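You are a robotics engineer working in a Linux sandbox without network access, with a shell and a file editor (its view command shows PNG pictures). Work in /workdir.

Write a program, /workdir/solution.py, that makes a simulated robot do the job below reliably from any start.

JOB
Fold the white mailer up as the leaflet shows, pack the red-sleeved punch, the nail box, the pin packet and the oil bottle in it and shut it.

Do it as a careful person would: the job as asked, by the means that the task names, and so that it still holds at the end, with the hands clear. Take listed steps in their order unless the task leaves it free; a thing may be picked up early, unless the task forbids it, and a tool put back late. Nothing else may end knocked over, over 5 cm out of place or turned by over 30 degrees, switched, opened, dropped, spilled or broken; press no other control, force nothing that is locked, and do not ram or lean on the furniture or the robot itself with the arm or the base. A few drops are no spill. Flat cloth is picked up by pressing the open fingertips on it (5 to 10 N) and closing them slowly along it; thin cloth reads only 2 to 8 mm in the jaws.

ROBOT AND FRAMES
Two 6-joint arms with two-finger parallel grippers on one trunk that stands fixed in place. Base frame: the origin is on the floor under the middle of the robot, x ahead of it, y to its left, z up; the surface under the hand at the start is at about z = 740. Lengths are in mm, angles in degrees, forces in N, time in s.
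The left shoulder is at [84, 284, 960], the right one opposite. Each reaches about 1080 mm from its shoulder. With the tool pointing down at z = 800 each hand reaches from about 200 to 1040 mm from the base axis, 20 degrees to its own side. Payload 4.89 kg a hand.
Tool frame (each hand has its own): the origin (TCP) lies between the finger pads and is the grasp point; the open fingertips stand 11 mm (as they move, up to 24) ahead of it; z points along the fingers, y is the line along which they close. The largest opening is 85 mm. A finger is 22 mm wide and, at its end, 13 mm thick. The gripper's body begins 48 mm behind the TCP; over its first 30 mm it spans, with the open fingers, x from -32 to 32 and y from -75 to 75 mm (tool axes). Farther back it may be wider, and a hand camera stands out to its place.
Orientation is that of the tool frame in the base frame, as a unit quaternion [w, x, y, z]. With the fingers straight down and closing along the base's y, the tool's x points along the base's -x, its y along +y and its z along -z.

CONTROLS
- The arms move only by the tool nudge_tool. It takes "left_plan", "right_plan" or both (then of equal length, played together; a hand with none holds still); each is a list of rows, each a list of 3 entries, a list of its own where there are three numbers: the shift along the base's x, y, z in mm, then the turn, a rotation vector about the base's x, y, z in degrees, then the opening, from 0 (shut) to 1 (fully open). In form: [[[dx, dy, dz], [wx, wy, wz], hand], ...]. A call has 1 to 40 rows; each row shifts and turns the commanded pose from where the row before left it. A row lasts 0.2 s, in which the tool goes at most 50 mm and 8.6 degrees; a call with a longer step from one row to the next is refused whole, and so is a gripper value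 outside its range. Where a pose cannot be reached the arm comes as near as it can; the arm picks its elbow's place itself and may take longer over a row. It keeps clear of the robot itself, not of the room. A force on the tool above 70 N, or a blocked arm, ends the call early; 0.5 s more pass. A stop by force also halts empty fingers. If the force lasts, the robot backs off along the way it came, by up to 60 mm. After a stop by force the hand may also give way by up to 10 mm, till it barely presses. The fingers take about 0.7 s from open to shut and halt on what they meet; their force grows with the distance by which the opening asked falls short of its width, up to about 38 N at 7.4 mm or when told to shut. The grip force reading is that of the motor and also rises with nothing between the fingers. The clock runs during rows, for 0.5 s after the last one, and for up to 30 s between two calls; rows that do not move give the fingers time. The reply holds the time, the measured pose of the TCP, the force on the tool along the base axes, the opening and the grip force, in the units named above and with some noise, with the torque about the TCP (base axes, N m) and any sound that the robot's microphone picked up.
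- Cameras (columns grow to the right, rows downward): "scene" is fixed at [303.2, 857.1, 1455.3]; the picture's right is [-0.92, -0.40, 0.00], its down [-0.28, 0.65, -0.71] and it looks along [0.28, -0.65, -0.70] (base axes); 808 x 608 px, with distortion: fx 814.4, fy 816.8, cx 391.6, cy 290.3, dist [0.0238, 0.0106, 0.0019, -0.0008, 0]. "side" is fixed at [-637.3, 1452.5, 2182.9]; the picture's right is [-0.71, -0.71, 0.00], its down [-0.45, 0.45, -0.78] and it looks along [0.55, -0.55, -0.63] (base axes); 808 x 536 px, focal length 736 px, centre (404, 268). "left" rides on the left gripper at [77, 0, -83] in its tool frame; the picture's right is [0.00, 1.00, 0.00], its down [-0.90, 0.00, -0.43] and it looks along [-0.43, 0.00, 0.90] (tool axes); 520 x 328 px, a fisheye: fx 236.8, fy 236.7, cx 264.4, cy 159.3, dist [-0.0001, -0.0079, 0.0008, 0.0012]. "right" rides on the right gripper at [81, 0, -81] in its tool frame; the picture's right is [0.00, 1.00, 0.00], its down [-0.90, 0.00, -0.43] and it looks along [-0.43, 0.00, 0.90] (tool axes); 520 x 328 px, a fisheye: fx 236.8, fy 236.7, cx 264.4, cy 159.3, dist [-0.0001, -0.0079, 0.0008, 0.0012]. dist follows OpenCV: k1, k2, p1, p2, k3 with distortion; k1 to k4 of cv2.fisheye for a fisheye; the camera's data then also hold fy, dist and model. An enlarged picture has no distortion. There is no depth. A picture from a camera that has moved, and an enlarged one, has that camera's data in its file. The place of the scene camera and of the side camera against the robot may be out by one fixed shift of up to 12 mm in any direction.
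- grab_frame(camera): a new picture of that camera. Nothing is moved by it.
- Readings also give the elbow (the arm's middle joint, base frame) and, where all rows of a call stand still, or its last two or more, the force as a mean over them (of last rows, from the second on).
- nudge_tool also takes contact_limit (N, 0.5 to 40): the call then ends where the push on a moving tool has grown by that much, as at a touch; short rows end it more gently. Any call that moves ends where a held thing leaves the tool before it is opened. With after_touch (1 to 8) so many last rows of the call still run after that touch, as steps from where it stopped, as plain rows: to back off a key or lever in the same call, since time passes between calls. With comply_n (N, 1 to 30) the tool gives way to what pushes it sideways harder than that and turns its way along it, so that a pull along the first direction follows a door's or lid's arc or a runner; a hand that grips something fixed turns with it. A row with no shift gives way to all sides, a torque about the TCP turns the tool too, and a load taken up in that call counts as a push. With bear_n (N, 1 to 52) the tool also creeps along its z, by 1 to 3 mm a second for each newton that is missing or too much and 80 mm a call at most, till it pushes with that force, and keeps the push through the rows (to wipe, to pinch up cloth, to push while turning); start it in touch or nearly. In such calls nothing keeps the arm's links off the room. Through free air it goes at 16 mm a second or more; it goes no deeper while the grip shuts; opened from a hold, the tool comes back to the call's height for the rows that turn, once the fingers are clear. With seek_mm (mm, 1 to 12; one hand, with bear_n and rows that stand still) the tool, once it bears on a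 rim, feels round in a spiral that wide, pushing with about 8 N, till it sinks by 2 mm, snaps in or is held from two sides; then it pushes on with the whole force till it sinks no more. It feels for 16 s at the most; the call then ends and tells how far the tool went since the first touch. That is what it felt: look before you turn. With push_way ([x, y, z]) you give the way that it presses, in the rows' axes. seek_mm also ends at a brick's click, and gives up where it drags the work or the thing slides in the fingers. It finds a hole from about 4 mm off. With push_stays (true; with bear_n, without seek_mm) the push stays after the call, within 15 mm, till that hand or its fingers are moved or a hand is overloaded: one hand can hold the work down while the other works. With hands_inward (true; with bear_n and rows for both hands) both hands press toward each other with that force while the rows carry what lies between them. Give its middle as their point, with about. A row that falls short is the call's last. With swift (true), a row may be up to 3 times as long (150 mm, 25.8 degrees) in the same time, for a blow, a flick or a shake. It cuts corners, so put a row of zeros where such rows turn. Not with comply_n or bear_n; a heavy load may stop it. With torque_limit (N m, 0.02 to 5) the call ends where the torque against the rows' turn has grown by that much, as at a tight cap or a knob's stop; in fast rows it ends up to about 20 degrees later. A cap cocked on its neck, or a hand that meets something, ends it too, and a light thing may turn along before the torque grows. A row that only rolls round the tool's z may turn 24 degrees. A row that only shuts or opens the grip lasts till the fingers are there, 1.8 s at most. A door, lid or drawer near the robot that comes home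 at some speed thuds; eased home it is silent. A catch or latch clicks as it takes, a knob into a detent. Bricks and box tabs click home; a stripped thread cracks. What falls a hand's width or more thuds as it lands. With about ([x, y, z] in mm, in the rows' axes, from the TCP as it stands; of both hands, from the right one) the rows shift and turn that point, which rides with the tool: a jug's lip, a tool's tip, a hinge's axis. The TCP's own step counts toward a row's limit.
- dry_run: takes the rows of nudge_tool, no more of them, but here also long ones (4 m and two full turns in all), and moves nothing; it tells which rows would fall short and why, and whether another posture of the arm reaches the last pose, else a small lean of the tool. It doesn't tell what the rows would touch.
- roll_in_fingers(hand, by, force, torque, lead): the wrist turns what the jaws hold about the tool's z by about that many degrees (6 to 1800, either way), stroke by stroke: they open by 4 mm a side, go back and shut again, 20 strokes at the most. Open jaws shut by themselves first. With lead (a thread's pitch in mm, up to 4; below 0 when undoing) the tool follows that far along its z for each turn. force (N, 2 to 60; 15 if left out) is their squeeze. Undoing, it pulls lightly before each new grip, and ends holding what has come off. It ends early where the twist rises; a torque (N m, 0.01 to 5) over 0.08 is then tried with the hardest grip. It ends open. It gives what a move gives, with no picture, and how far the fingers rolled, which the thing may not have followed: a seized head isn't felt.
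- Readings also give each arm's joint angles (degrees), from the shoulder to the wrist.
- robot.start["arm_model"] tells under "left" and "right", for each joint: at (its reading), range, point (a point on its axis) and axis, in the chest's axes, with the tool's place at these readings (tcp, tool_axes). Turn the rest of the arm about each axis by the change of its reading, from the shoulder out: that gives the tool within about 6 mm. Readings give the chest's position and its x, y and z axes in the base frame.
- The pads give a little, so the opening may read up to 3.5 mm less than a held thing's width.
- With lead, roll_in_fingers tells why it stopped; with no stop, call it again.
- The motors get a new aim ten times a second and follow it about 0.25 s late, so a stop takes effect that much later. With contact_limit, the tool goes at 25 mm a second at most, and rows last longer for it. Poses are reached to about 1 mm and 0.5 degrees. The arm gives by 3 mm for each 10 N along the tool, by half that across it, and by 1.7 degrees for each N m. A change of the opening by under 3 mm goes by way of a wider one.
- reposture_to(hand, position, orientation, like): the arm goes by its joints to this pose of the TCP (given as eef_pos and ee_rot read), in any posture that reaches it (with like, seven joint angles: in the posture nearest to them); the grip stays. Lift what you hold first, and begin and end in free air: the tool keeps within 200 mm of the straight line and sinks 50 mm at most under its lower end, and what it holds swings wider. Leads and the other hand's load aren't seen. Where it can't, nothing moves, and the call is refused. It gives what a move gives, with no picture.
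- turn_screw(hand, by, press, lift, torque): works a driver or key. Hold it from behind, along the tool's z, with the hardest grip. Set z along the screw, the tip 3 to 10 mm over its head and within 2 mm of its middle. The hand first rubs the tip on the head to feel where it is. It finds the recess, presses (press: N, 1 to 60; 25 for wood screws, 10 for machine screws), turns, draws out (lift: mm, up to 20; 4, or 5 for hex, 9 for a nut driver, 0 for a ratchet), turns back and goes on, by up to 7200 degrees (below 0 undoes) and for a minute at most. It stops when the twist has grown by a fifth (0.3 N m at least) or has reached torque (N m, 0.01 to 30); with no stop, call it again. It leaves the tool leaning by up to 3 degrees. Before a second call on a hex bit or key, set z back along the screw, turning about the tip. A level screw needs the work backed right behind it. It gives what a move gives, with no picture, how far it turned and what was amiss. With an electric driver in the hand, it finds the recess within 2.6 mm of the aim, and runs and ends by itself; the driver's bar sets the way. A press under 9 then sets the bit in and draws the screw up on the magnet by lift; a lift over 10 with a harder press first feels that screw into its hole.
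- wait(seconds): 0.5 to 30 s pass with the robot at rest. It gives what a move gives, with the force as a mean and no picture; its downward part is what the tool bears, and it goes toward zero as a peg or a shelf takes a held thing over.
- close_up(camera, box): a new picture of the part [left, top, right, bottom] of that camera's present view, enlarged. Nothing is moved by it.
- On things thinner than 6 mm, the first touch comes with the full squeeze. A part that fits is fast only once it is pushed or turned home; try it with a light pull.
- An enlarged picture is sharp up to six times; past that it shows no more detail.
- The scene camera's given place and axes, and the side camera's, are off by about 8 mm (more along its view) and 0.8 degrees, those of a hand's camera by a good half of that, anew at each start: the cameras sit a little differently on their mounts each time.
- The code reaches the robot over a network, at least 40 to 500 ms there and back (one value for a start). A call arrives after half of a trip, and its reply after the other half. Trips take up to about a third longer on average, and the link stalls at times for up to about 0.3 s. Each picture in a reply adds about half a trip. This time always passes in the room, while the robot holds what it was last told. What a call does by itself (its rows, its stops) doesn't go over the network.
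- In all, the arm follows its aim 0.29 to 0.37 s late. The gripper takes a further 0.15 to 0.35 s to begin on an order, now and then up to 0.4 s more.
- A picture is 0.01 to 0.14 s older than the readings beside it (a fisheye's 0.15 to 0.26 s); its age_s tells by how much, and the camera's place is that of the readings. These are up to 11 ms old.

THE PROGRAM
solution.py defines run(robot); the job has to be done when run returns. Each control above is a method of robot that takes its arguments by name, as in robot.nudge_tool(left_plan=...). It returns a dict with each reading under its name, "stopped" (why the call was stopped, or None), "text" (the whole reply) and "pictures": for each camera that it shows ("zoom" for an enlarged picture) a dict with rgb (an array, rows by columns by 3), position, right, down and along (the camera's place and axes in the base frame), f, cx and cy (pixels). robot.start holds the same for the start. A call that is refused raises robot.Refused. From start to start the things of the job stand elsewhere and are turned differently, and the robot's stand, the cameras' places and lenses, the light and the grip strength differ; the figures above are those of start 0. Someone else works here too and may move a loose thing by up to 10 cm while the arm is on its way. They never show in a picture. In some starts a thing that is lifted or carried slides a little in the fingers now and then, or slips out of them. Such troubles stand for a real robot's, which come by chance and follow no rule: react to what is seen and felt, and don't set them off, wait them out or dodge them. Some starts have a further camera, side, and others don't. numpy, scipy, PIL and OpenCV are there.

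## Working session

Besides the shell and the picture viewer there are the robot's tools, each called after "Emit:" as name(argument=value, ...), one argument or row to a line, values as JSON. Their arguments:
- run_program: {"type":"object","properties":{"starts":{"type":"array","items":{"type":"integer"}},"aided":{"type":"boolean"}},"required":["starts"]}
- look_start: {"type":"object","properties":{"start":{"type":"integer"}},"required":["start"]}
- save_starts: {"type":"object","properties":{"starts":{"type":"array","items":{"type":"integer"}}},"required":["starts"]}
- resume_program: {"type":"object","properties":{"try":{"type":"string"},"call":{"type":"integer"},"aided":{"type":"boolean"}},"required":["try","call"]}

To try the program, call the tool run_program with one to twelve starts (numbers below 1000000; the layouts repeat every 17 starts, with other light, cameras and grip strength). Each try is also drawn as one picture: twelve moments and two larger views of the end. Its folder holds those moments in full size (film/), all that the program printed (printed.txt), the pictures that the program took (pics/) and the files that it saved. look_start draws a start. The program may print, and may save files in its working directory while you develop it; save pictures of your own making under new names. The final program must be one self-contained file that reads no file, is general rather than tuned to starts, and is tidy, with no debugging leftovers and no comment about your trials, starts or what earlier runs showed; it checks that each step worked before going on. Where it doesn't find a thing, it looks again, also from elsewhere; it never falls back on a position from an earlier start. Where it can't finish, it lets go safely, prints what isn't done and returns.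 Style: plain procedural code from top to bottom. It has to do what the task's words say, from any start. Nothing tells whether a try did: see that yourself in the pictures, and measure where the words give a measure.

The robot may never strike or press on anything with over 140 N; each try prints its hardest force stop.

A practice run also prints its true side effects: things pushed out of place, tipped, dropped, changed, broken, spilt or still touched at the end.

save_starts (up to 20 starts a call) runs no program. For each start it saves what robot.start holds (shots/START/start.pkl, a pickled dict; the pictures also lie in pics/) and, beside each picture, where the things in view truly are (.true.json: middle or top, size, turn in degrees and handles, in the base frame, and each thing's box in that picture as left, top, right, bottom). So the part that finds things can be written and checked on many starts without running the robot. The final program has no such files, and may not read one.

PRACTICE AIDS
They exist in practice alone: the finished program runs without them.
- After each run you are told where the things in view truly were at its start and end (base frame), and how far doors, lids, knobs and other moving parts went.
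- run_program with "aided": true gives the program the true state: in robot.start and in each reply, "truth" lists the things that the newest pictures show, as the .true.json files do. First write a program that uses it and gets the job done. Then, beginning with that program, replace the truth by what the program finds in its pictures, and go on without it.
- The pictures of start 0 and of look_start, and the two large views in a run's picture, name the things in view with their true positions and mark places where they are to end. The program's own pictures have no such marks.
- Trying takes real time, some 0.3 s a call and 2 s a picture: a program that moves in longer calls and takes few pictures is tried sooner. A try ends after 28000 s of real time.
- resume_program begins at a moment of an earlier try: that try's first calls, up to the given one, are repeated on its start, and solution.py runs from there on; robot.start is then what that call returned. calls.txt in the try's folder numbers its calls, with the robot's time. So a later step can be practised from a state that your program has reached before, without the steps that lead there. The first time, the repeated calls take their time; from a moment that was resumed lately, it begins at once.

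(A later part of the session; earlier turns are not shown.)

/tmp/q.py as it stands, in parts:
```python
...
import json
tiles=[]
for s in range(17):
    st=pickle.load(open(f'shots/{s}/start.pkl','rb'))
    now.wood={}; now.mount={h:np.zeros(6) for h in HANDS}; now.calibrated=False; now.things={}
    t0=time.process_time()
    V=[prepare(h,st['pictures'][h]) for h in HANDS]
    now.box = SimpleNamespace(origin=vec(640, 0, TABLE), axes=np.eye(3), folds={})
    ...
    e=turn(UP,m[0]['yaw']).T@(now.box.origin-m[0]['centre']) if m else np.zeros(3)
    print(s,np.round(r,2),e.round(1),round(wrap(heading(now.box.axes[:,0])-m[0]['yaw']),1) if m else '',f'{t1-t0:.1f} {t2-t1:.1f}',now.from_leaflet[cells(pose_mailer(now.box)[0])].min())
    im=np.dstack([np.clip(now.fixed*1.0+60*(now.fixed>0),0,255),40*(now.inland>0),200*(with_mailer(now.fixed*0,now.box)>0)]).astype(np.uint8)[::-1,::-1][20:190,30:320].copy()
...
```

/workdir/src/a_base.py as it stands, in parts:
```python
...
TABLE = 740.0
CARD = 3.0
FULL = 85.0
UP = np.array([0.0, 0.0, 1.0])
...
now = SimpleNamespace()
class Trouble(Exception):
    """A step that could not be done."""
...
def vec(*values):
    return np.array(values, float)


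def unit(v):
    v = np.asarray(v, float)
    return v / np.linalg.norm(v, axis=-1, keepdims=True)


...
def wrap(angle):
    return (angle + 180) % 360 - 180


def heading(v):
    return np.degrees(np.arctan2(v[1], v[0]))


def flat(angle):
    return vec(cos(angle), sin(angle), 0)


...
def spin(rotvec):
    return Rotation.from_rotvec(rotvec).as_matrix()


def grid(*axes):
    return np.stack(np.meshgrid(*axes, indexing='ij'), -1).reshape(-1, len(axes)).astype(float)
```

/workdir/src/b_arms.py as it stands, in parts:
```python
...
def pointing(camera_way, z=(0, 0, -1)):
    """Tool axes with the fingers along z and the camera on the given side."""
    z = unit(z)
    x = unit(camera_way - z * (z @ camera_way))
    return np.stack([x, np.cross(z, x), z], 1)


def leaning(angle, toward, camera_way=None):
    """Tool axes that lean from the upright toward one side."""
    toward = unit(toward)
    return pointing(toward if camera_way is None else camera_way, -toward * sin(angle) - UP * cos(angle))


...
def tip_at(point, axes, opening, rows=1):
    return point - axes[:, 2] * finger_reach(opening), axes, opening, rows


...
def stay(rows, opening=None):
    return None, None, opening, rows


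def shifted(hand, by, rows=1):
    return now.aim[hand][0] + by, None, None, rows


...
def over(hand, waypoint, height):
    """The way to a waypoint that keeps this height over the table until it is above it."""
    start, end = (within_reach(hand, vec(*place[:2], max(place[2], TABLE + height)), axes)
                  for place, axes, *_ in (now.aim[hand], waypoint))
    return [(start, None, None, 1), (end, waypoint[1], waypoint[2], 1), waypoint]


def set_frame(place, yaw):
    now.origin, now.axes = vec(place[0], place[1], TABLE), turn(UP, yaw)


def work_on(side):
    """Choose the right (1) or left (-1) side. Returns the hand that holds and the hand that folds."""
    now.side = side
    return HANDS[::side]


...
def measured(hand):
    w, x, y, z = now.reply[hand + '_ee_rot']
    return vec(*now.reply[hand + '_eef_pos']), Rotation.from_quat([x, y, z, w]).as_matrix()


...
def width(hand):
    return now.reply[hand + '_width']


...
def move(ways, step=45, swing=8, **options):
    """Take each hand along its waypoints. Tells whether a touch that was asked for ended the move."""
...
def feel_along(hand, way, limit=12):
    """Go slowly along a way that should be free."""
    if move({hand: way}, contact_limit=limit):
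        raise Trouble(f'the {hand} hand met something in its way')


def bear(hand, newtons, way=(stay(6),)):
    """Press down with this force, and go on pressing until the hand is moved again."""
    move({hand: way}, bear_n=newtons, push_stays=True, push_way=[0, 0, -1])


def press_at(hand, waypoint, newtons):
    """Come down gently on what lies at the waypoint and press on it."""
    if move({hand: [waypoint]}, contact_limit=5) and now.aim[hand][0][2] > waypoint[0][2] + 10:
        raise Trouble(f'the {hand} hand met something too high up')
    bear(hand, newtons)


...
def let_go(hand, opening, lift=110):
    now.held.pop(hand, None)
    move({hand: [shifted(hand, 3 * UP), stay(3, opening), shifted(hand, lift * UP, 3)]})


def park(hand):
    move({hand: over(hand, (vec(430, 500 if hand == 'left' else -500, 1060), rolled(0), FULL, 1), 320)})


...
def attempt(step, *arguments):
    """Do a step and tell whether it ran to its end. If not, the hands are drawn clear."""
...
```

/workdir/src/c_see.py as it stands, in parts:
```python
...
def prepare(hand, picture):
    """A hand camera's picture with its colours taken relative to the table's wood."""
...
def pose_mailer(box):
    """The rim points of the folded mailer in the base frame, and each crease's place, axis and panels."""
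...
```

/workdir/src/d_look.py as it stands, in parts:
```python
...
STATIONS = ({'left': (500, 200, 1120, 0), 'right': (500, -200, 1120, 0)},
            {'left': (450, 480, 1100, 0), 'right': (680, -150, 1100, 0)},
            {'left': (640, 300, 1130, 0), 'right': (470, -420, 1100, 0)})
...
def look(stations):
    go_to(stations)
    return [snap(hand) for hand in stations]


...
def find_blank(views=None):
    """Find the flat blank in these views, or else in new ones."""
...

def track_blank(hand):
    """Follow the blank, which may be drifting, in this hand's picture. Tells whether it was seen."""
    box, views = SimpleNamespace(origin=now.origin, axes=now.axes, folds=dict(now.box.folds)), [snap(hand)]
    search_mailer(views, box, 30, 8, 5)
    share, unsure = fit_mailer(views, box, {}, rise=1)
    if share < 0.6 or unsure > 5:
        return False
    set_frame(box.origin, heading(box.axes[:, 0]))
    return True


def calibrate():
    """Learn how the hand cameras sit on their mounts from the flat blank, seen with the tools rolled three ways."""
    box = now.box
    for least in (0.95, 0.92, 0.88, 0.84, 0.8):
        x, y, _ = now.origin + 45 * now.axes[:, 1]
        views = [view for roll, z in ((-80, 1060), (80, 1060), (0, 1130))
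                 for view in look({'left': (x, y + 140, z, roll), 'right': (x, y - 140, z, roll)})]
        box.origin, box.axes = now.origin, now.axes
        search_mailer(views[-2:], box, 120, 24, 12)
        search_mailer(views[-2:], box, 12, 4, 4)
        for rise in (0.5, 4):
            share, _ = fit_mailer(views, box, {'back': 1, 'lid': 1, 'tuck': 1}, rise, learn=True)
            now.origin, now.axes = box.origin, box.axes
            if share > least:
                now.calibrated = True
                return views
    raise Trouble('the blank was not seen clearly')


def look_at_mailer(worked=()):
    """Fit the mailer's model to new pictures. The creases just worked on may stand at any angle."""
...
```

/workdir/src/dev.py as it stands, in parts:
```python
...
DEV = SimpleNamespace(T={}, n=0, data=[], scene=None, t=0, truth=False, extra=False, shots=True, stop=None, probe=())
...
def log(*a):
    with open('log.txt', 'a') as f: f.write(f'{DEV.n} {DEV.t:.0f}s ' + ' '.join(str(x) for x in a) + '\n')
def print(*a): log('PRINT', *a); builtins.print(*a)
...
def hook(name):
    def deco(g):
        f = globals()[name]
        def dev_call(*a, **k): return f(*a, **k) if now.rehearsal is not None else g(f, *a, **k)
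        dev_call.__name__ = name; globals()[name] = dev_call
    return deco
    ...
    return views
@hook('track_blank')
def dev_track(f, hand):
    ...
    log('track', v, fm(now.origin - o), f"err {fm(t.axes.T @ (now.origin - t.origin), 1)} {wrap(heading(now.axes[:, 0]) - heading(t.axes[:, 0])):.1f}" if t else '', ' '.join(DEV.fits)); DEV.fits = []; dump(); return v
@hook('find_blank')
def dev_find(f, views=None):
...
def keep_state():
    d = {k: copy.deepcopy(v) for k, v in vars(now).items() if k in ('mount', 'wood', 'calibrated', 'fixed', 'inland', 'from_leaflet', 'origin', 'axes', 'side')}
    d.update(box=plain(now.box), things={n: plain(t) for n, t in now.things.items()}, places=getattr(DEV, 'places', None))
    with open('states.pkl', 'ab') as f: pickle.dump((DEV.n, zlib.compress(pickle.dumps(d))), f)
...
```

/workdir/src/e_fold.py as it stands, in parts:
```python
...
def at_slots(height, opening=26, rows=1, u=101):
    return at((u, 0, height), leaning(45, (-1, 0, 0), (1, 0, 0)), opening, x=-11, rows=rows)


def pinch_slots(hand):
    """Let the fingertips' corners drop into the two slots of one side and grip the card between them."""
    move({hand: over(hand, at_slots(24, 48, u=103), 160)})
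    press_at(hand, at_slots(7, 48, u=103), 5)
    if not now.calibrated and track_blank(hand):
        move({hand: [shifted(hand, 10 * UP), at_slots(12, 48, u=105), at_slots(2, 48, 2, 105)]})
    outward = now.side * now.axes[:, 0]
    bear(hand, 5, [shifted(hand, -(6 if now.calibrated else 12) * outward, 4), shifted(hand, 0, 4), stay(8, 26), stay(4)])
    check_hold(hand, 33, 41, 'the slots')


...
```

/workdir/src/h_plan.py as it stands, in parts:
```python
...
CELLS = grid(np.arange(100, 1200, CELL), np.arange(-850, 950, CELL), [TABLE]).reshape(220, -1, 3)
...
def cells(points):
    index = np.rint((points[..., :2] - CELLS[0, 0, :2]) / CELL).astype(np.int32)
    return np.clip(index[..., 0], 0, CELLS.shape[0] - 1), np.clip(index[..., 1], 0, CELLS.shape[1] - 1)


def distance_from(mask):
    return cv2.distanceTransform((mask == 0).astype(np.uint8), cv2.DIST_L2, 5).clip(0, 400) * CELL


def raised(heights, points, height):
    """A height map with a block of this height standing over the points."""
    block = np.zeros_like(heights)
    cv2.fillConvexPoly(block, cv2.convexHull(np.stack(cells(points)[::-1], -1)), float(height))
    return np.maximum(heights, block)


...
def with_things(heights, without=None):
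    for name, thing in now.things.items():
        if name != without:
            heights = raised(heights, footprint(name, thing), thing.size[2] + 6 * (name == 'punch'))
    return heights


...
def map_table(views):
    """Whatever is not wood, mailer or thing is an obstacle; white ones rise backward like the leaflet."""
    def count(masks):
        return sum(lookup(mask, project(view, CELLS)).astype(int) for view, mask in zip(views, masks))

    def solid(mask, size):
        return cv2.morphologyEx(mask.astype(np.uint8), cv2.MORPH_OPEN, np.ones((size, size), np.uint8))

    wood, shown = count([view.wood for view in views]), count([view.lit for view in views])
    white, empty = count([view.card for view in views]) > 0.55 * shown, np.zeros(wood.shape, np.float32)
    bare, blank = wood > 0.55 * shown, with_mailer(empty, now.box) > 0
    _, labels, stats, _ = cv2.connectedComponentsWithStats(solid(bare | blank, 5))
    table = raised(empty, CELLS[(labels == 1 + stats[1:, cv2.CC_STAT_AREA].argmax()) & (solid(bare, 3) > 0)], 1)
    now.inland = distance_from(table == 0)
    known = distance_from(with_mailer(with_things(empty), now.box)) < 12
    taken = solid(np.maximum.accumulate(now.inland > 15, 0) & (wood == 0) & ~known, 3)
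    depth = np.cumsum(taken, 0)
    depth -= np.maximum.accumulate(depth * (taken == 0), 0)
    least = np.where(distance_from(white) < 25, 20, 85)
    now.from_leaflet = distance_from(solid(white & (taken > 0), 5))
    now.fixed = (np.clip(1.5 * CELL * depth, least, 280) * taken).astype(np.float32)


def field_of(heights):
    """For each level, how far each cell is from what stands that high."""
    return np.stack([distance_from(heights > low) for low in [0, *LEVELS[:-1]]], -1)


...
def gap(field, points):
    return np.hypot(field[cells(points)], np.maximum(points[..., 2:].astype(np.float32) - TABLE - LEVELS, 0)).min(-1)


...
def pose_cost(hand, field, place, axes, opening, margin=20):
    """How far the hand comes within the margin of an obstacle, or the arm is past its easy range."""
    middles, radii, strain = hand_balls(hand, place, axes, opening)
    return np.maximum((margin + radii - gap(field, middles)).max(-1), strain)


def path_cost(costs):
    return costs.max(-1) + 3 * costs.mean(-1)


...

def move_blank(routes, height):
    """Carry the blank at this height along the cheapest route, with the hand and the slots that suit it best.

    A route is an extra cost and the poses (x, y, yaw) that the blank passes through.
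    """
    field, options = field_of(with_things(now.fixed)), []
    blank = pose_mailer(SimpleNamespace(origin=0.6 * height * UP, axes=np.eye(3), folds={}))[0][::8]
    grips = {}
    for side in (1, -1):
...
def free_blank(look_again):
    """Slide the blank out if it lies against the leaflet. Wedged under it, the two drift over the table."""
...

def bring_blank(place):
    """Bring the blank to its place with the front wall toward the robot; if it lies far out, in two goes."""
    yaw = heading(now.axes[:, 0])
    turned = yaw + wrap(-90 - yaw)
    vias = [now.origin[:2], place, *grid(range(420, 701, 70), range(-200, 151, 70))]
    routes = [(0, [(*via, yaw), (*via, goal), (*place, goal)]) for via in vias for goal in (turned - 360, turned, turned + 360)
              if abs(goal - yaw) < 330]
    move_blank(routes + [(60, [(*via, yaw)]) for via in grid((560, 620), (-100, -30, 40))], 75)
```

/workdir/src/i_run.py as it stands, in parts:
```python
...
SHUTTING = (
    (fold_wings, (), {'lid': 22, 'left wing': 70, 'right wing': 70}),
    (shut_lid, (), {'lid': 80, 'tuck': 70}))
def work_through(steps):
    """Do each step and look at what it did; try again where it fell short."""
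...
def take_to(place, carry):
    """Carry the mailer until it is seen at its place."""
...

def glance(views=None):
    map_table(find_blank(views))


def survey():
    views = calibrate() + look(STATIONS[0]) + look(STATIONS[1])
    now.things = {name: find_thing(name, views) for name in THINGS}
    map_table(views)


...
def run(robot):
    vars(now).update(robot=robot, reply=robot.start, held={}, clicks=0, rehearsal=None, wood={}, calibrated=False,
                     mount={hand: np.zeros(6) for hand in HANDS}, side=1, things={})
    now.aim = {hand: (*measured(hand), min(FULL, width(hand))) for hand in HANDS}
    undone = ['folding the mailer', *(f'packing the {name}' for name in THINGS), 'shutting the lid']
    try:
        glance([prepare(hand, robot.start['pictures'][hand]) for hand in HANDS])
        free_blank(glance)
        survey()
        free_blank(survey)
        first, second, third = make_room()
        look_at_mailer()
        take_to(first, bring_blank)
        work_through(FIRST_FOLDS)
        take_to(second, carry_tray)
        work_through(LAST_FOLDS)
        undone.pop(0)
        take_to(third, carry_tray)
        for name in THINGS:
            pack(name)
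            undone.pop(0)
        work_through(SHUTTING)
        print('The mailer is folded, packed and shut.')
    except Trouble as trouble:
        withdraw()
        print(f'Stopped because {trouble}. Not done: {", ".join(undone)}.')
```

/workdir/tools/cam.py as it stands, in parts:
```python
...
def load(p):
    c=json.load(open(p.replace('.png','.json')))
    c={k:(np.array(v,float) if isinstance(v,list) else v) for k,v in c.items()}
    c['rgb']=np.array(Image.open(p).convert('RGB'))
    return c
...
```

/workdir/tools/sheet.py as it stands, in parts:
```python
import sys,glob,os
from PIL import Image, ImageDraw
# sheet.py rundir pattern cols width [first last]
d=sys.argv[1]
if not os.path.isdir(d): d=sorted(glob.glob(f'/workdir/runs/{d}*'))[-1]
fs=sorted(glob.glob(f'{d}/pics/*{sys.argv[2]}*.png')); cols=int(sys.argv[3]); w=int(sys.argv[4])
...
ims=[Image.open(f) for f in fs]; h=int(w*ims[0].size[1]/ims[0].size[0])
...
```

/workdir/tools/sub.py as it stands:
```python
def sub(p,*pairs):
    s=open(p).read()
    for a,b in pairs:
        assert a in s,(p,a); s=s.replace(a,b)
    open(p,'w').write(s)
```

View /workdir/v/s.png

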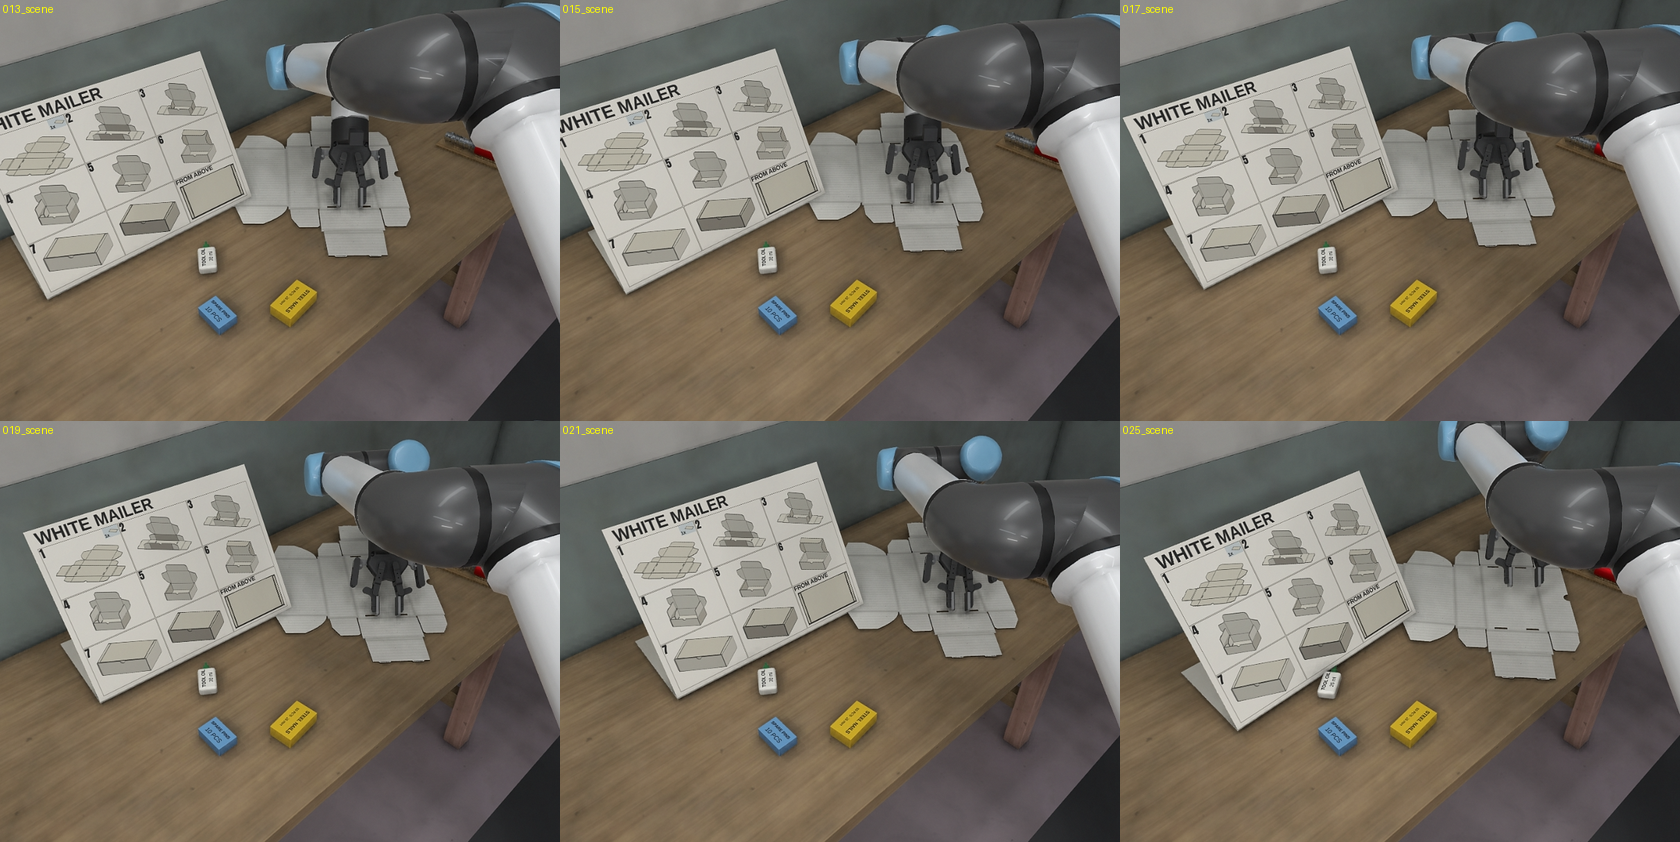

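```bash
cd /workdir
cat > /tmp/p.py <<'EOF'
exec(open('tools/sub.py').read())
sub('src/h_plan.py',
("""    _, labels, stats, _ = cv2.connectedComponentsWithStats(solid(bare | blank, 5))
    table = raised(empty, CELLS[(labels == 1 + stats[1:, cv2.CC_STAT_AREA].argmax()) & (solid(bare, 3) > 0)], 1)
    now.inland = distance_from(table == 0)
""","""    now.inland = distance_from(raised(empty, CELLS[largest(solid(bare | blank, 5)) & solid(bare, 3)], 1) == 0)
"""),
("""np.ones((size, size), np.uint8))

    wood,""","""np.ones((size, size), np.uint8)) > 0

    def largest(mask):
        _, labels, stats, _ = cv2.connectedComponentsWithStats(mask.astype(np.uint8))
        return labels == 1 + np.argmax([*stats[1:, cv2.CC_STAT_AREA], 0])

    wood,"""),
("depth * (taken == 0), 0)","depth * ~taken, 0)"),
("    now.from_leaflet = distance_from(solid(white & (taken > 0), 5))\n","    now.leaflet = CELLS[largest(solid(white & taken, 5))]\n"))
s=open('src/h_plan.py').read()
a=s.index('def move_blank'); 
s=s[:a]+'''def bring_blank(place):
    """Carry the blank to its place and turn its front wall to the robot; if it lies far out, in two goes.

    It takes the cheapest of many routes, with the hand and the slots that suit that route best.
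    """
    yaw = heading(now.axes[:, 0])
    turned = yaw + wrap(-90 - yaw)
    routes = [(0, [(*via, yaw), (*via, goal), (*place, goal)])
              for via in [now.origin[:2], place, *grid(range(420, 701, 70), range(-200, 151, 70))]
              for goal in (turned - 360, turned, turned + 360) if abs(goal - yaw) < 330]
    routes += [(60, [(*via, yaw)]) for via in grid((560, 620), (-100, -30, 40))]
    field, options, grips = field_of(with_things(now.fixed)), [], {}
    blank = pose_mailer(SimpleNamespace(origin=45 * UP, axes=np.eye(3), folds={}))[0][::8]
    for side in (1, -1):
        work_on(side)
        grip, axes, _, _ = at_slots(75)
        grips[side] = now.axes.T @ (grip - now.origin), now.axes.T @ axes
    for extra, poses in routes:
        poses = np.array([(*now.origin[:2], yaw), *poses])
        path = np.vstack([np.linspace(a, b, int(np.linalg.norm((b - a) / (25, 25, 6))) + 2) for a, b in zip(poses, poses[1:])])
        turns = spin(np.outer(np.radians(path[:, 2]), UP))
        origins = path * (1, 1, 0) + TABLE * UP
        extra += path_cost(np.maximum(30 - gap(field, origins[:, None] + blank @ turns.swapaxes(1, 2)), 0).max(-1)) + len(path) / 10
        options += [(extra + 2 * path_cost(pose_cost(hand, field, origins + turns @ grip, turns @ axes, 36)), hand, side, path)
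                    for hand in HANDS for side, (grip, axes) in grips.items()]
    _, hand, side, path = min(options, key=lambda option: option[0])
    park(HANDS[hand == 'left'])
    work_on(side)
    pinch_slots(hand)
    way = [at_slots(75, rows=6)]
    for x, y, yaw in path:
        set_frame((x, y), yaw)
        way.append(at_slots(75))
    move({hand: way + [stay(2), at_slots(12, rows=6), at_slots(5, rows=2)]}, step=25, swing=6.5)
    let_go(hand, 48, 60)


# ---------------------------------------------------------------- the leaflet
# A blank that is caught in the leaflet's foot drags the leaflet along and drifts over the table with it.

def leaflet_corner(side):
    """The right (1) or left (-1) end of the leaflet's front edge, as far as it shows."""
    if not len(now.leaflet):
        raise Trouble('the leaflet was not found')
    return now.leaflet[np.argmin(now.leaflet @ (1, 0.3 * side, 0))][:2]


def beside_leaflet(x, y, z=20):
    return tip_at(vec(x + 28, y, TABLE + z), leaning(25, (-1, 0, 0)), 0)


def reach_under_leaflet():
    """The y to which the blank reaches beside or under the leaflet, or None if it lies clear of it."""
    (x, y), blank = leaflet_corner(1), pose_mailer(now.box)[0]
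    near = blank[(blank[:, 0] > x - 15) & (blank[:, 1] > y - 22), 1]
    return near.max() if len(near) else None


def slide_leaflet_off(end):
    """Hold the blank down and push the leaflet to the left, until its right end is past this y."""
    x, y = leaflet_corner(1)
    spots = grid(range(-60, 61, 10), range(-60, 181, 10), [CARD]) @ now.axes.T + now.origin
    spot = min(spots, key=lambda spot: abs(spot[0] - x) + 3 * abs(spot[1] - y + 250))
    axes, start = leaning(20, (0, -1, 0)), max(y - 115, spot[1] + 115)
    move({'right': over('right', tip_at(spot + 25 * UP, axes, FULL), 150),
          'left': over('left', beside_leaflet(x, start, 110), 150)})
    press_at('right', tip_at(spot + 10 * UP, axes, FULL), 30)
    move({'left': [beside_leaflet(x, start)]}, step=25)
    move({'left': [beside_leaflet(x, end + 30)]}, contact_limit=2)
    now.leaflet_shift += end + 30 - now.aim['left'][0][1]
    move({'left': [beside_leaflet(x, end + 30)]}, step=8)
    move({'left': [beside_leaflet(x, end), beside_leaflet(x - 100, end, 200)], 'right': [shifted('right', 150 * UP)]})


def slide_leaflet_back():
    x, y = leaflet_corner(-1)
    move({'left': over('left', beside_leaflet(x, y + 45, 110), 320)})
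    feel_along('left', [beside_leaflet(x, y + 45)], 5)
    move({'left': [beside_leaflet(x, y + 13 - now.leaflet_shift)]}, step=8)
    move({'left': [shifted('left', vec(0, 30, 0)), shifted('left', vec(-100, 30, 200))]})
'''
open('src/h_plan.py','w').write(s)
sub('src/e_fold.py',("""    move({hand: over(hand, at_slots(24, 48, u=103), 160)})
    press_at(hand, at_slots(7, 48, u=103), 5)
    if not now.calibrated and track_blank(hand):
        move({hand: [shifted(hand, 10 * UP), at_slots(12, 48, u=105), at_slots(2, 48, 2, 105)]})
    outward = now.side * now.axes[:, 0]
    bear(hand, 5, [shifted(hand, -(6 if now.calibrated else 12) * outward, 4),""","""    move({hand: over(hand, at_slots(24, 48, u=103), 160)})
    press_at(hand, at_slots(7, 48, u=103), 5)
    bear(hand, 5, [shifted(hand, -6 * now.side * now.axes[:, 0], 4),"""))
s=open('src/d_look.py').read(); a=s.index('def track_blank'); b=s.index('def calibrate'); open('src/d_look.py','w').write(s[:a]+s[b:])
s=open('src/dev.py').read(); a=s.index("@hook('track_blank')"); b=s.index("@hook('find_blank')"); open('src/dev.py','w').write((s[:a]+s[b:]).replace("'from_leaflet',","'leaflet', 'leaflet_shift',"))
sub('src/i_run.py',('''def glance(views=None):
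    map_table(find_blank(views))
''','''def free_blank(views):
    """Find the blank, and free it at once if it lies against the leaflet."""
    for _ in range(4):
        map_table(find_blank(views))
        end, views = reach_under_leaflet(), None
        if end is None:
            return
        attempt(slide_leaflet_off, end)
'''),
("""        glance([prepare(hand, robot.start['pictures'][hand]) for hand in HANDS])
        free_blank(glance)
        survey()
        free_blank(survey)
""","""        free_blank([prepare(hand, robot.start['pictures'][hand]) for hand in HANDS])
        survey()
"""),
("side=1, things={})","side=1, things={}, leaflet_shift=0)"),
("""        work_through(SHUTTING)
""","""        work_through(SHUTTING)
        if now.leaflet_shift > 25:
            attempt(slide_leaflet_back)
"""))
sub('/tmp/q.py',("now.from_leaflet[cells(pose_mailer(now.box)[0])].min())","leaflet_corner(1),leaflet_corner(-1),reach_under_leaflet(),tr(s))"),
("tiles=[]","""tiles=[]
def tr(s):
    for f in glob.glob(f'shots/{s}/pics/*.true.json'):
        T=json.load(open(f)); T=T if isinstance(T,list) else T['things']
        for t in T:
            if t['name']=='leaflet': c=vec(*t['centre'])-96*flat(t['yaw']+90); return (c+210*flat(t['yaw']))[:2].round(),(c-210*flat(t['yaw']))[:2].round()"""),
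("print(s,np.round(r,2),e.round(1),round(wrap(heading(now.box.axes[:,0])-m[0]['yaw']),1) if m else '',f'{t1-t0:.1f} {t2-t1:.1f}',","print(s,"))
EOF
python3 /tmp/p.py; python3 /tmp/q.py
```

```text
0 [720. 265.] [680. 675.] None (array([722., 256.]), array([679., 674.]))
1 [685. 335.] [745. 945.] 320.7207655683759 (array([677., 306.]), array([691., 726.]))
2 [730. 265.] [795. 945.] None (array([728., 258.]), array([714., 678.]))
3 [785. 155.] [735. 565.] None (array([789., 148.]), array([731., 564.]))
4 [805. 160.] [800. 465.] None None
5 [855. 240.] [840. 545.] None (array([848., 228.]), array([819., 647.]))
6 [845. 310.] [850. 640.] None (array([843., 290.]), array([843., 710.]))
7 [770. 165.] [790. 815.] 147.75522374567467 (array([773., 139.]), array([751., 559.]))
8 [865. 185.] [865. 525.] None None
9 [840. 245.] [840. 655.] None None
10 [755. 260.] [755. 540.] 243.07359427731882 (array([744., 171.]), array([752., 591.]))
11 [750. 165.] [740. 565.] None (array([738., 152.]), array([730., 572.]))
12 [790.  85.] [790. 495.] None (array([787.,  71.]), array([787., 491.]))
13 [840. 305.] [845. 710.] None (array([834., 301.]), array([842., 721.]))
14 [665. 315.] [700. 710.] 296.71922999527436 (array([659., 307.]), array([696., 726.]))
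15 [770. 190.] [765. 540.] 176.81417215930193 (array([769., 122.]), array([761., 542.]))
16 [750. 165.] [750. 555.] None (array([743., 140.]), array([743., 560.]))
```

```bash
cd /workdir && cat > /tmp/p.py <<'EOF'
exec(open('tools/sub.py').read())
sub('src/h_plan.py',('''def leaflet_corner(side):
    """The right (1) or left (-1) end of the leaflet's front edge, as far as it shows."""
    if not len(now.leaflet):
        raise Trouble('the leaflet was not found')
    return now.leaflet[np.argmin(now.leaflet @ (1, 0.3 * side, 0))][:2]
''','''def leaflet_ends():
    """The right end of the leaflet's front edge, as far as it shows, and the left end."""
    right = now.leaflet[np.argmin(now.leaflet @ (1, 0.3))]
    near = now.leaflet[np.linalg.norm(now.leaflet - right, axis=1) < 380]
    return right, right + 408 * unit(near[np.argmin(near @ (1, -0.3))] - right + (0, 1))
'''),
("""    (x, y), blank = leaflet_corner(1), pose_mailer(now.box)[0]
""","""    if not len(now.leaflet):
        return None
    (x, y), blank = leaflet_ends()[0], pose_mailer(now.box)[0]
"""),("leaflet_corner(1)","leaflet_ends()[0]"),("leaflet_corner(-1)","leaflet_ends()[1]"),("y + 45","y + 50"),
("CELLS[largest(solid(white & taken, 5))]","CELLS[largest(solid(white & taken, 5)), :2]"))
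sub('/tmp/q.py',("leaflet_corner(1),leaflet_corner(-1)","np.round(leaflet_ends()).tolist()"))
EOF
python3 /tmp/p.py; python3 /tmp/q.py | cut -c1-130
cat > e/opt.py <<'EOF'
def make_room():
    log('leaflet', np.round(leaflet_ends()).tolist(), now.leaflet_shift, DEV.T.get('leaflet', {}).get('centre'), DEV.T.get('leaflet', {}).get('yaw'))
    look_at_mailer()
    take_to(vec(560, -40), bring_blank)
    if now.leaflet_shift > 25: attempt(slide_leaflet_back)
    look(STATIONS[0])
    log('leaflet', DEV.T.get('leaflet', {}).get('centre'), DEV.T.get('leaflet', {}).get('yaw'))
    raise Trouble('dev stop')
EOF
./mk2 src/dev.py e/opt.py
```

```text
0 [[720.0, 265.0], [677.0, 671.0]] None (array([722., 256.]), array([679., 674.]))
1 [[685.0, 335.0], [696.0, 743.0]] 320.7207655683759 (array([677., 306.]), array([691., 726.]))
2 [[730.0, 265.0], [714.0, 673.0]] None (array([728., 258.]), array([714., 678.]))
3 [[785.0, 155.0], [731.0, 559.0]] None (array([789., 148.]), array([731., 564.]))
4 [[805.0, 160.0], [798.0, 568.0]] None None
5 [[855.0, 240.0], [835.0, 648.0]] None (array([848., 228.]), array([819., 647.]))
6 [[845.0, 310.0], [851.0, 718.0]] None (array([843., 290.]), array([843., 710.]))
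7 [[770.0, 165.0], [748.0, 572.0]] 147.75522374567467 (array([773., 139.]), array([751., 559.]))
8 [[865.0, 185.0], [865.0, 593.0]] None None
9 [[840.0, 245.0], [840.0, 653.0]] None None
10 [[755.0, 260.0], [755.0, 668.0]] 243.07359427731882 (array([744., 171.]), array([752., 591.]))
11 [[750.0, 165.0], [739.0, 573.0]] None (array([738., 152.]), array([730., 572.]))
12 [[790.0, 85.0], [790.0, 493.0]] None (array([787.,  71.]), array([787., 491.]))
13 [[840.0, 305.0], [845.0, 713.0]] None (array([834., 301.]), array([842., 721.]))
14 [[665.0, 315.0], [699.0, 722.0]] 296.71922999527436 (array([659., 307.]), array([696., 726.]))
15 [[770.0, 190.0], [764.0, 598.0]] 176.81417215930193 (array([769., 122.]), array([761., 542.]))
16 [[750.0, 165.0], [750.0, 573.0]] None (array([743., 140.]), array([743., 560.]))
1700 solution.py
```

Emit:
run_program(
  starts=[10],
  aided=true,
)

```text
start 10: the program ran to its end; ended at 356 s after 146 calls; force stops 2, the hardest at 70 N; side effects: pt tube1 tipped; pt tube2 tipped; pt muzzle1 tipped; pt sleeve0 tipped; pt sleeve2 tipped; pt tube1 on the floor; picture: runs/061_start10/film.png
truly, at the start (base frame, mm): white mailer middle [650.0, -16.0, 743.0], turned -44.0 degrees; red-sleeved punch middle [500.0, -309.0, 762.0], turned 8.0 degrees; white mailer inside top [653.0, -13.0, 745.0], turned -44.0 degrees; nail box middle [463.0, 291.0, 751.0], turned 98.0 degrees; pin packet middle [528.0, 397.0, 749.0], turned -179.0 degrees; oil bottle middle [644.0, 333.0, 749.0], turned -32.0 degrees; white mailer right front ear middle [682.0, -171.0, 745.0], turned to -0.0 degrees (shut 90.0, open 0.0); white mailer right wall top middle [774.0, -137.0, 744.0], turned to -0.5 degrees (shut 90.0, open 0.0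); white mailer right inner wall middle [798.0, -160.0, 743.0], turned to -0.1 degrees (shut 90.0, open 0.0); white mailer right outer wall middle [750.0, -113.0, 744.0], turned to -1.5 degrees (shut 90.0, open 0.0); white mailer front wall middle [588.0, -80.0, 743.0], turned to 0.1 degrees (shut 90.0, open 0.0); punch rest middle [500.0, -308.0, 745.0], turned 8.0 degrees; white mailer right back ear middle [805.0, -44.0, 745.0], turned to -0.3 degrees (shut 90.0, open 0.0); leaflet middle [844.0, 379.0, 873.0], turned -91.0 degrees; white mailer left lid wing middle [689.0, 195.0, 742.0], turned to -0.0 degrees (shut 90.0, open 0.0); white mailer back wall middle [713.0, 48.0, 743.0], turned to 0.2 degrees (shut 90.0, open 0.0)
truly, at the end (base frame, mm): white mailer middle [-47.0, 354.0, 30.0], turned -49.0 degrees; red-sleeved punch middle [500.0, -309.0, 762.0], turned 8.0 degrees; white mailer inside top [-50.0, 351.0, 28.0], turned -49.0 degrees; nail box middle [745.0, 495.0, 11.0], turned 164.0 degrees; pin packet middle [594.0, 468.0, 9.0], turned 162.0 degrees; oil bottle middle [382.0, 427.0, 749.0], turned -121.0 degrees; punch rest middle [500.0, -308.0, 745.0], turned 8.0 degrees
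truly, parts that move: white mailer right front ear turns from 90 (shut) to 0 (open) degrees: -0 at the start, -0 to -0 on the way, -0 at the end; white mailer right wall top turns from 90 (shut) to 0 (open) degrees: -0.5 at the start, -0.5 to -0.5 on the way, -0.5 at the end; white mailer right inner wall turns from 90 (shut) to 0 (open) degrees: -0.1 at the start, -0.1 to -0.1 on the way, -0.1 at the end; white mailer right outer wall turns from 90 (shut) to 0 (open) degrees: -1.5 at the start, -1.5 to -1.5 on the way, -1.5 at the end; white mailer front wall turns from 90 (shut) to 0 (open) degrees: 0.1 at the start, 0.1 to 0.1 on the way, 0.1 at the end; white mailer right back ear turns from 90 (shut) to 0 (open) degrees: -0.3 at the start, -0.3 to -0.3 on the way, -0.3 at the end; white mailer left lid wing turns from 90 (shut) to 0 (open) degrees: -0 at the start, -0 to -0 on the way, -0 at the end; white mailer back wall turns from 90 (shut) to 0 (open) degrees: 0.2 at the start, 0.2 to 0.2 on the way, 0.2 at the end
slide_leaflet_off: stopped in row 7 (right hand): the force on the tool passed its limit at 70 N (the readings are from after the stop); the commanded pose is now the measured one
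slide_leaflet_off: stopped in row 9 (right hand): the force on the tool passed its limit at 70 N (the readings are from after the stop); the commanded pose is now the measured one
bring_blank: the left hand missed the slots
bring_blank: the left hand missed the slots
bring_blank: the left hand missed the slots
bring_blank: the left hand missed the slots
bring_blank: the left hand missed the slots
bring_blank: the left hand missed the slots
Stopped because the mailer was not seen clearly. Not done: folding the mailer, packing the punch, packing the nail box, packing the pin packet, packing the oil bottle, shutting the lid.
```

```bash
cd /workdir && ./lg 061 200 | head -40; ./tr 061 1 9 170
```

```text
061_start10 14:05
0 0s find at 648,-18 -44.3 err 0.5,-2.8,7.5 -0.3  [1.00 2.5]
0 0s things 
5 13s    * slide_leaflet_off:1439<attempt:307<free_blank:1499 row 1 (left hand): the force on the tool changed by as much as was as
10 24s find at 673,85 -39.6 err -0.6,-6.2,12.1 -0.6 tu=0/9 [1.01 2.7]
10 24s things 
12 32s    * press_at:267<slide_leaflet_off:1437<attempt:307 row 1 (right hand): the force on the tool changed by as much as was a
15 39s    * slide_leaflet_off:1439<attempt:307<free_blank:1499 row 1 (left hand): the force on the tool changed by as much as was as
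17 44s    * slide_leaflet_off:1442<attempt:307<free_blank:1499 row 4 (right hand): the held thing left the tool; the commanded pose 
21 51s find at 680,197 -38.9 err -0.4,-4.7,13.3 0.1  [1.04 2.8]
21 51s things 
26 65s    * slide_leaflet_off:1439<attempt:307<free_blank:1499 row 1 (left hand): the force on the tool changed by as much as was as
27 67s    * slide_leaflet_off:1441<attempt:307<free_blank:1499 row 7 (right hand): the force on the tool passed its limit at 70 N (t
27 67s PRINT slide_leaflet_off: stopped in row 7 (right hand): the force on the tool passed its limit at 70 N (the readings are from after the stop); the commanded pose is now the measured one
34 80s find at 652,195 -37.1 err 0.5,-4.3,12.2 -0.1  [0.98 2.8]
34 80s things 
39 95s    * slide_leaflet_off:1439<attempt:307<free_blank:1499 row 2 (left hand): the force on the tool changed by as much as was as
40 98s    * slide_leaflet_off:1441<attempt:307<free_blank:1499 row 9 (right hand): the force on the tool passed its limit at 70 N (t
40 98s PRINT slide_leaflet_off: stopped in row 9 (right hand): the force on the tool passed its limit at 70 N (the readings are from after the stop); the commanded pose is now the measured one
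70 158s calibrate at 601,221 -43.1 err 2.6,7.9,0.5 0.9  [0.88 0.5] [0.88 0.4] [0.90 0.5] [0.91 0.5] [0.89 0.5]
76 166s things punch 478,-313 m2.4 h32 err 4.5,-0.4 0 | nail box 389,402 m2.8 h22 err -5.2,-1.3 2 | pin packet 508,420 m2.2 h18 err -5.5,0.8 2 | oil bottle 570,420 m1.8 h18 err 5.3,8.8 16
76 166s leaflet [[475.0, 805.0], [475.0, 1213.0]] 495.2529548985027 [638.0, 669.0, 875.0] -55.0
79 171s look at 583,210 -45.2 err 3.1,3.6,-0.0 -0.2  [1.00 0.7]
84 192s PRINT bring_blank: the left hand missed the slots
89 202s look at 549,189 -45.8 err 3.3,3.9,0.0 0.2  [1.01 0.7]
94 222s PRINT bring_blank: the left hand missed the slots
99 232s look at 523,188 -45.8 err 3.8,3.3,0.2 0.2  [1.01 0.7]
104 252s PRINT bring_blank: the left hand missed the slots
109 260s look at 507,191 -45.6 err 3.9,2.6,-0.0 0.4  [1.01 0.7]
110 265s    * park:286<bring_blank:1395<attempt:307  heard: thud
111 270s    * pinch_slots:738<bring_blank:1397<attempt:307  heard: thud, thud
114 280s PRINT bring_blank: the left hand missed the slots
117 290s    * go_to:640<look:649<look_at_mailer:696  heard: thud
119 290s look at 470,177 -45.3 err 3.9,3.2,-0.0 -0.3  [1.01 0.7]
120 295s    * park:286<bring_blank:1395<attempt:307  heard: thud
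124 309s PRINT bring_blank: the left hand missed the slots
126 313s    * withdraw:298  heard: thud
127 319s    * go_to:640<look:649<look_at_mailer:696  heard: thud, thud
129 319s look at 452,158 -39.0 err 2.1,3.5,0.0 -0.0  [1.01 0.7]
134 338s    * bear:262<pinch_slots:740<bring_blank:1397  heard: thud
1 slide_leaflet_off:1435<attempt:307<free_blank:1499 |L -18,211,111 w0.3 F0,0,-1 |R 60,98,30 w85.2 F0,0,0 M2,14,4 y-42 t1 tu8
2 press_at:267<slide_leaflet_off:1437<attempt:307 |l -18,211,111 w0.3 F0,0,0 |R 60,100,14 w85.2 F0,0,-0 M1,16,4 y-42 t1 tu8
3 bear:262<press_at:269<slide_leaflet_off:1437 |l -18,210,111 w0.3 F-1,0,0 |R 61,100,5 w88.3 F0,-2,20 M1,17,1 y-42 t0 tu8
4 slide_leaflet_off:1438<attempt:307<free_blank:1499 |L -19,212,21 w0.3 F0,0,-0 |r 62,99,3 w88.3 F-1,-5,28 M2,16,2 y-42 t0 tu8
5 slide_leaflet_off:1439<attempt:307<free_blank:1499 |L -20,213,20 w0.3 F0,1,-1 |r 62,100,3 w88.3 F0,-11,41 M1,17,1 y-42 t0 tu8
6 slide_leaflet_off:1441<attempt:307<free_blank:1499 |L -98,294,24 w0.3 F17,-18,5 |r 58,104,1 w88.3 F-7,8,30 M-50,87,1 y-40 t0 ba3 li-3 tu9
7 slide_leaflet_off:1442<attempt:307<free_blank:1499 |L -155,212,200 w0.3 F-1,1,0 |R 60,98,135 w85.3 F0,0,-0 M-52,88,5 y-40 t2 
```

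```bash
cd /workdir
ls runs/061*/pics | head -30 | tr '\n' ' '; ls runs/061*/film; python3 - <<'EOF'
from PIL import Image
import glob
fs=['shots/10/pics/000_scene.png','shots/10/pics/000_left.png','shots/10/pics/000_right.png']
print([ (f,Image.open(f).size) for f in glob.glob('shots/10/pics/*.png')])
EOF
cat > e/opt.py <<'EOF'
def real_run(robot):
    vars(now).update(robot=robot, reply=robot.start, held={}, clicks=0, rehearsal=None, wood={}, calibrated=False,
                     mount={hand: np.zeros(6) for hand in HANDS}, side=-1, things={})
    now.aim = {hand: (*measured(hand), min(FULL, width(hand))) for hand in HANDS}
    def zoom(cam, c, pt, r):
        d = pt - c['position']; z = d @ c['along']
        x, y, w = c['cx'] + c['f'] * (d @ c['right']) / z, c['cy'] + c['f'] * (d @ c['down']) / z, c['f'] * r / z
        robot.close_up(camera=cam, box=[int(b) for b in (x - w, y - .75 * w, x + w, y + .75 * w)])
    zoom('scene', robot.start['pictures']['scene'], vec(770, 210, 750), 110)
    axes = leaning(35, (0, -1, 0), (0, -1, 0))
    move({'right': [(vec(780, 20, 860), pointing((0, -1, 0.0), (0, 0.35, -1)), FULL, 1), stay(1)]})
    p = robot.grab_frame(camera='right')['pictures']['right']
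    zoom('right', p, vec(790, 210, 745), 120)
    log({k: (v['centre'], v.get('now'), v.get('tilt')) for k, v in DEV.T.items() if k in ('leaflet', 'tuck flap', 'lid', 'left lid wing', 'white mailer')})
EOF
./mk2 src/dev.py e/opt.py
```

```text
000_left.json 000_left.png 000_right.json 000_right.png 000_scene.json 000_scene.png 000_side.json 000_side.png 013_left.json 013_left.png 014_right.json 014_right.png 028_left.json 028_left.png 029_right.json 029_right.png 038_scene.json 038_scene.png 039_zoom.json 039_zoom.png 045_left.json 045_left.png 046_right.json 046_right.png 055_zoom.json 055_zoom.png 062_left.json 062_left.png 063_right.json 063_right.png 00_0s.png
01_17s.png
02_43s.png
03_64s.png
04_81s.png
05_105s.png
06_129s.png
07_167s.png
08_202s.png
09_241s.png
10_309s.png
11_356s.png
[('shots/10/pics/000_scene.png', (808, 608)), ('shots/10/pics/000_left.png', (520, 328)), ('shots/10/pics/000_right.png', (520, 328)), ('shots/10/pics/000_side.png', (808, 536))]
1706 solution.py
```

Emit:
run_program(
  starts=[10],
  aided=true,
)

```text
start 10: the program ran to its end; ended at 5 s after 4 calls; force stops 0; side effects: none; picture: runs/062_start10/film.png
truly, at the start (base frame, mm): white mailer middle [650.0, -16.0, 743.0], turned -44.0 degrees; red-sleeved punch middle [500.0, -309.0, 762.0], turned 8.0 degrees; white mailer inside top [653.0, -13.0, 745.0], turned -44.0 degrees; nail box middle [463.0, 291.0, 751.0], turned 98.0 degrees; pin packet middle [528.0, 397.0, 749.0], turned -179.0 degrees; oil bottle middle [644.0, 333.0, 749.0], turned -32.0 degrees; white mailer right front ear middle [682.0, -171.0, 745.0], turned to -0.0 degrees (shut 90.0, open 0.0); white mailer right wall top middle [774.0, -137.0, 744.0], turned to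 -0.5 degrees (shut 90.0, open 0.0); white mailer right inner wall middle [798.0, -160.0, 743.0], turned to -0.1 degrees (shut 90.0, open 0.0); white mailer right outer wall middle [750.0, -113.0, 744.0], turned to -1.5 degrees (shut 90.0, open 0.0); white mailer front wall middle [588.0, -80.0, 743.0], turned to 0.1 degrees (shut 90.0, open 0.0); punch rest middle [500.0, -308.0, 745.0], turned 8.0 degrees; white mailer right back ear middle [805.0, -44.0, 745.0], turned to -0.3 degrees (shut 90.0, open 0.0); leaflet middle [844.0, 379.0, 873.0], turned -91.0 degrees; white mailer left lid wing middle [689.0, 195.0, 742.0], turned to -0.0 degrees (shut 90.0, open 0.0); white mailer back wall middle [713.0, 48.0, 743.0], turned to 0.2 degrees (shut 90.0, open 0.0)
truly, at the end (base frame, mm): white mailer middle [658.0, -11.0, 744.0], turned -43.0 degrees; red-sleeved punch middle [500.0, -309.0, 762.0], turned 8.0 degrees; white mailer inside top [661.0, -8.0, 745.0], turned -43.0 degrees; nail box middle [463.0, 291.0, 751.0], turned 98.0 degrees; pin packet middle [528.0, 397.0, 749.0], turned -179.0 degrees; oil bottle middle [644.0, 333.0, 749.0], turned -32.0 degrees; white mailer right back ear middle [814.0, -35.0, 746.0], turned to -0.4 degrees (shut 90.0, open 0.0); white mailer back wall middle [719.0, 55.0, 744.0], turned to 0.1 degrees (shut 90.0, open 0.0); white mailer right lid wing middle [867.0, 39.0, 747.0], turned to -0.0 degrees (shut 90.0, open 0.0); white mailer lid middle [779.0, 119.0, 745.0], turned to 0.8 degrees (shut 90.0, open 0.0); white mailer right outer wall middle [760.0, -106.0, 745.0], turned to -1.5 degrees (shut 90.0, open 0.0); white mailer right wall top middle [785.0, -129.0, 745.0], turned to -0.6 degrees (shut 90.0, open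 0.0); white mailer tuck flap middle [835.0, 181.0, 750.0], turned to 7.8 degrees (shut 90.0, open 0.0); white mailer right inner wall middle [810.0, -151.0, 744.0], turned to -0.2 degrees (shut 90.0, open 0.0); white mailer left back ear middle [622.0, 142.0, 742.0], turned to 1.0 degrees (shut 90.0, open 0.0); white mailer right front ear middle [695.0, -165.0, 746.0], turned to -0.0 degrees (shut 90.0, open 0.0)
truly, parts that move: white mailer right front ear turns from 90 (shut) to 0 (open) degrees: -0 at the start, -0 to -0 on the way, -0 at the end; white mailer right wall top turns from 90 (shut) to 0 (open) degrees: -0.5 at the start, -0.5 to -0.5 on the way, -0.5 at the end; white mailer right inner wall turns from 90 (shut) to 0 (open) degrees: -0.1 at the start, -0.1 to -0.1 on the way, -0.1 at the end; white mailer right outer wall turns from 90 (shut) to 0 (open) degrees: -1.5 at the start, -1.5 to -1.5 on the way, -1.5 at the end; white mailer front wall turns from 90 (shut) to 0 (open) degrees: 0.1 at the start, 0.1 to 0.1 on the way, 0.1 at the end; white mailer right back ear turns from 90 (shut) to 0 (open) degrees: -0.3 at the start, -0.3 to -0.3 on the way, -0.3 at the end; white mailer left lid wing turns from 90 (shut) to 0 (open) degrees: -0 at the start, -0 to -0 on the way, -0 at the end; white mailer back wall turns from 90 (shut) to 0 (open) degrees: 0.2 at the start, 0.2 to 0.2 on the way, 0.2 at the end
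```

```bash
cd /workdir && ./lg 062 400; ls runs/062*/pics; python3 tools/sheet.py 062 zoom 2 800
```

```text
062_start10 14:07
4 4s {'white mailer': ([658.0, -12.0, 744.0], None, 1), 'leaflet': ([844.0, 380.0, 873.0], None, 0), 'left lid wing': ([691.0, 201.0, 742.0], 0.1, None), 'lid': ([778.0, 119.0, 744.0], 0.9, None), 'tuck flap': ([835.0, 180.0, 749.0], 7.8, None)}
000_left.json
000_left.png
000_right.json
000_right.png
000_scene.json
000_scene.png
000_side.json
000_side.png
001_zoom.json
001_zoom.png
003_right.json
003_right.png
004_zoom.json
004_zoom.png
/workdir/runs/062_start10 2 (1600, 602)
```

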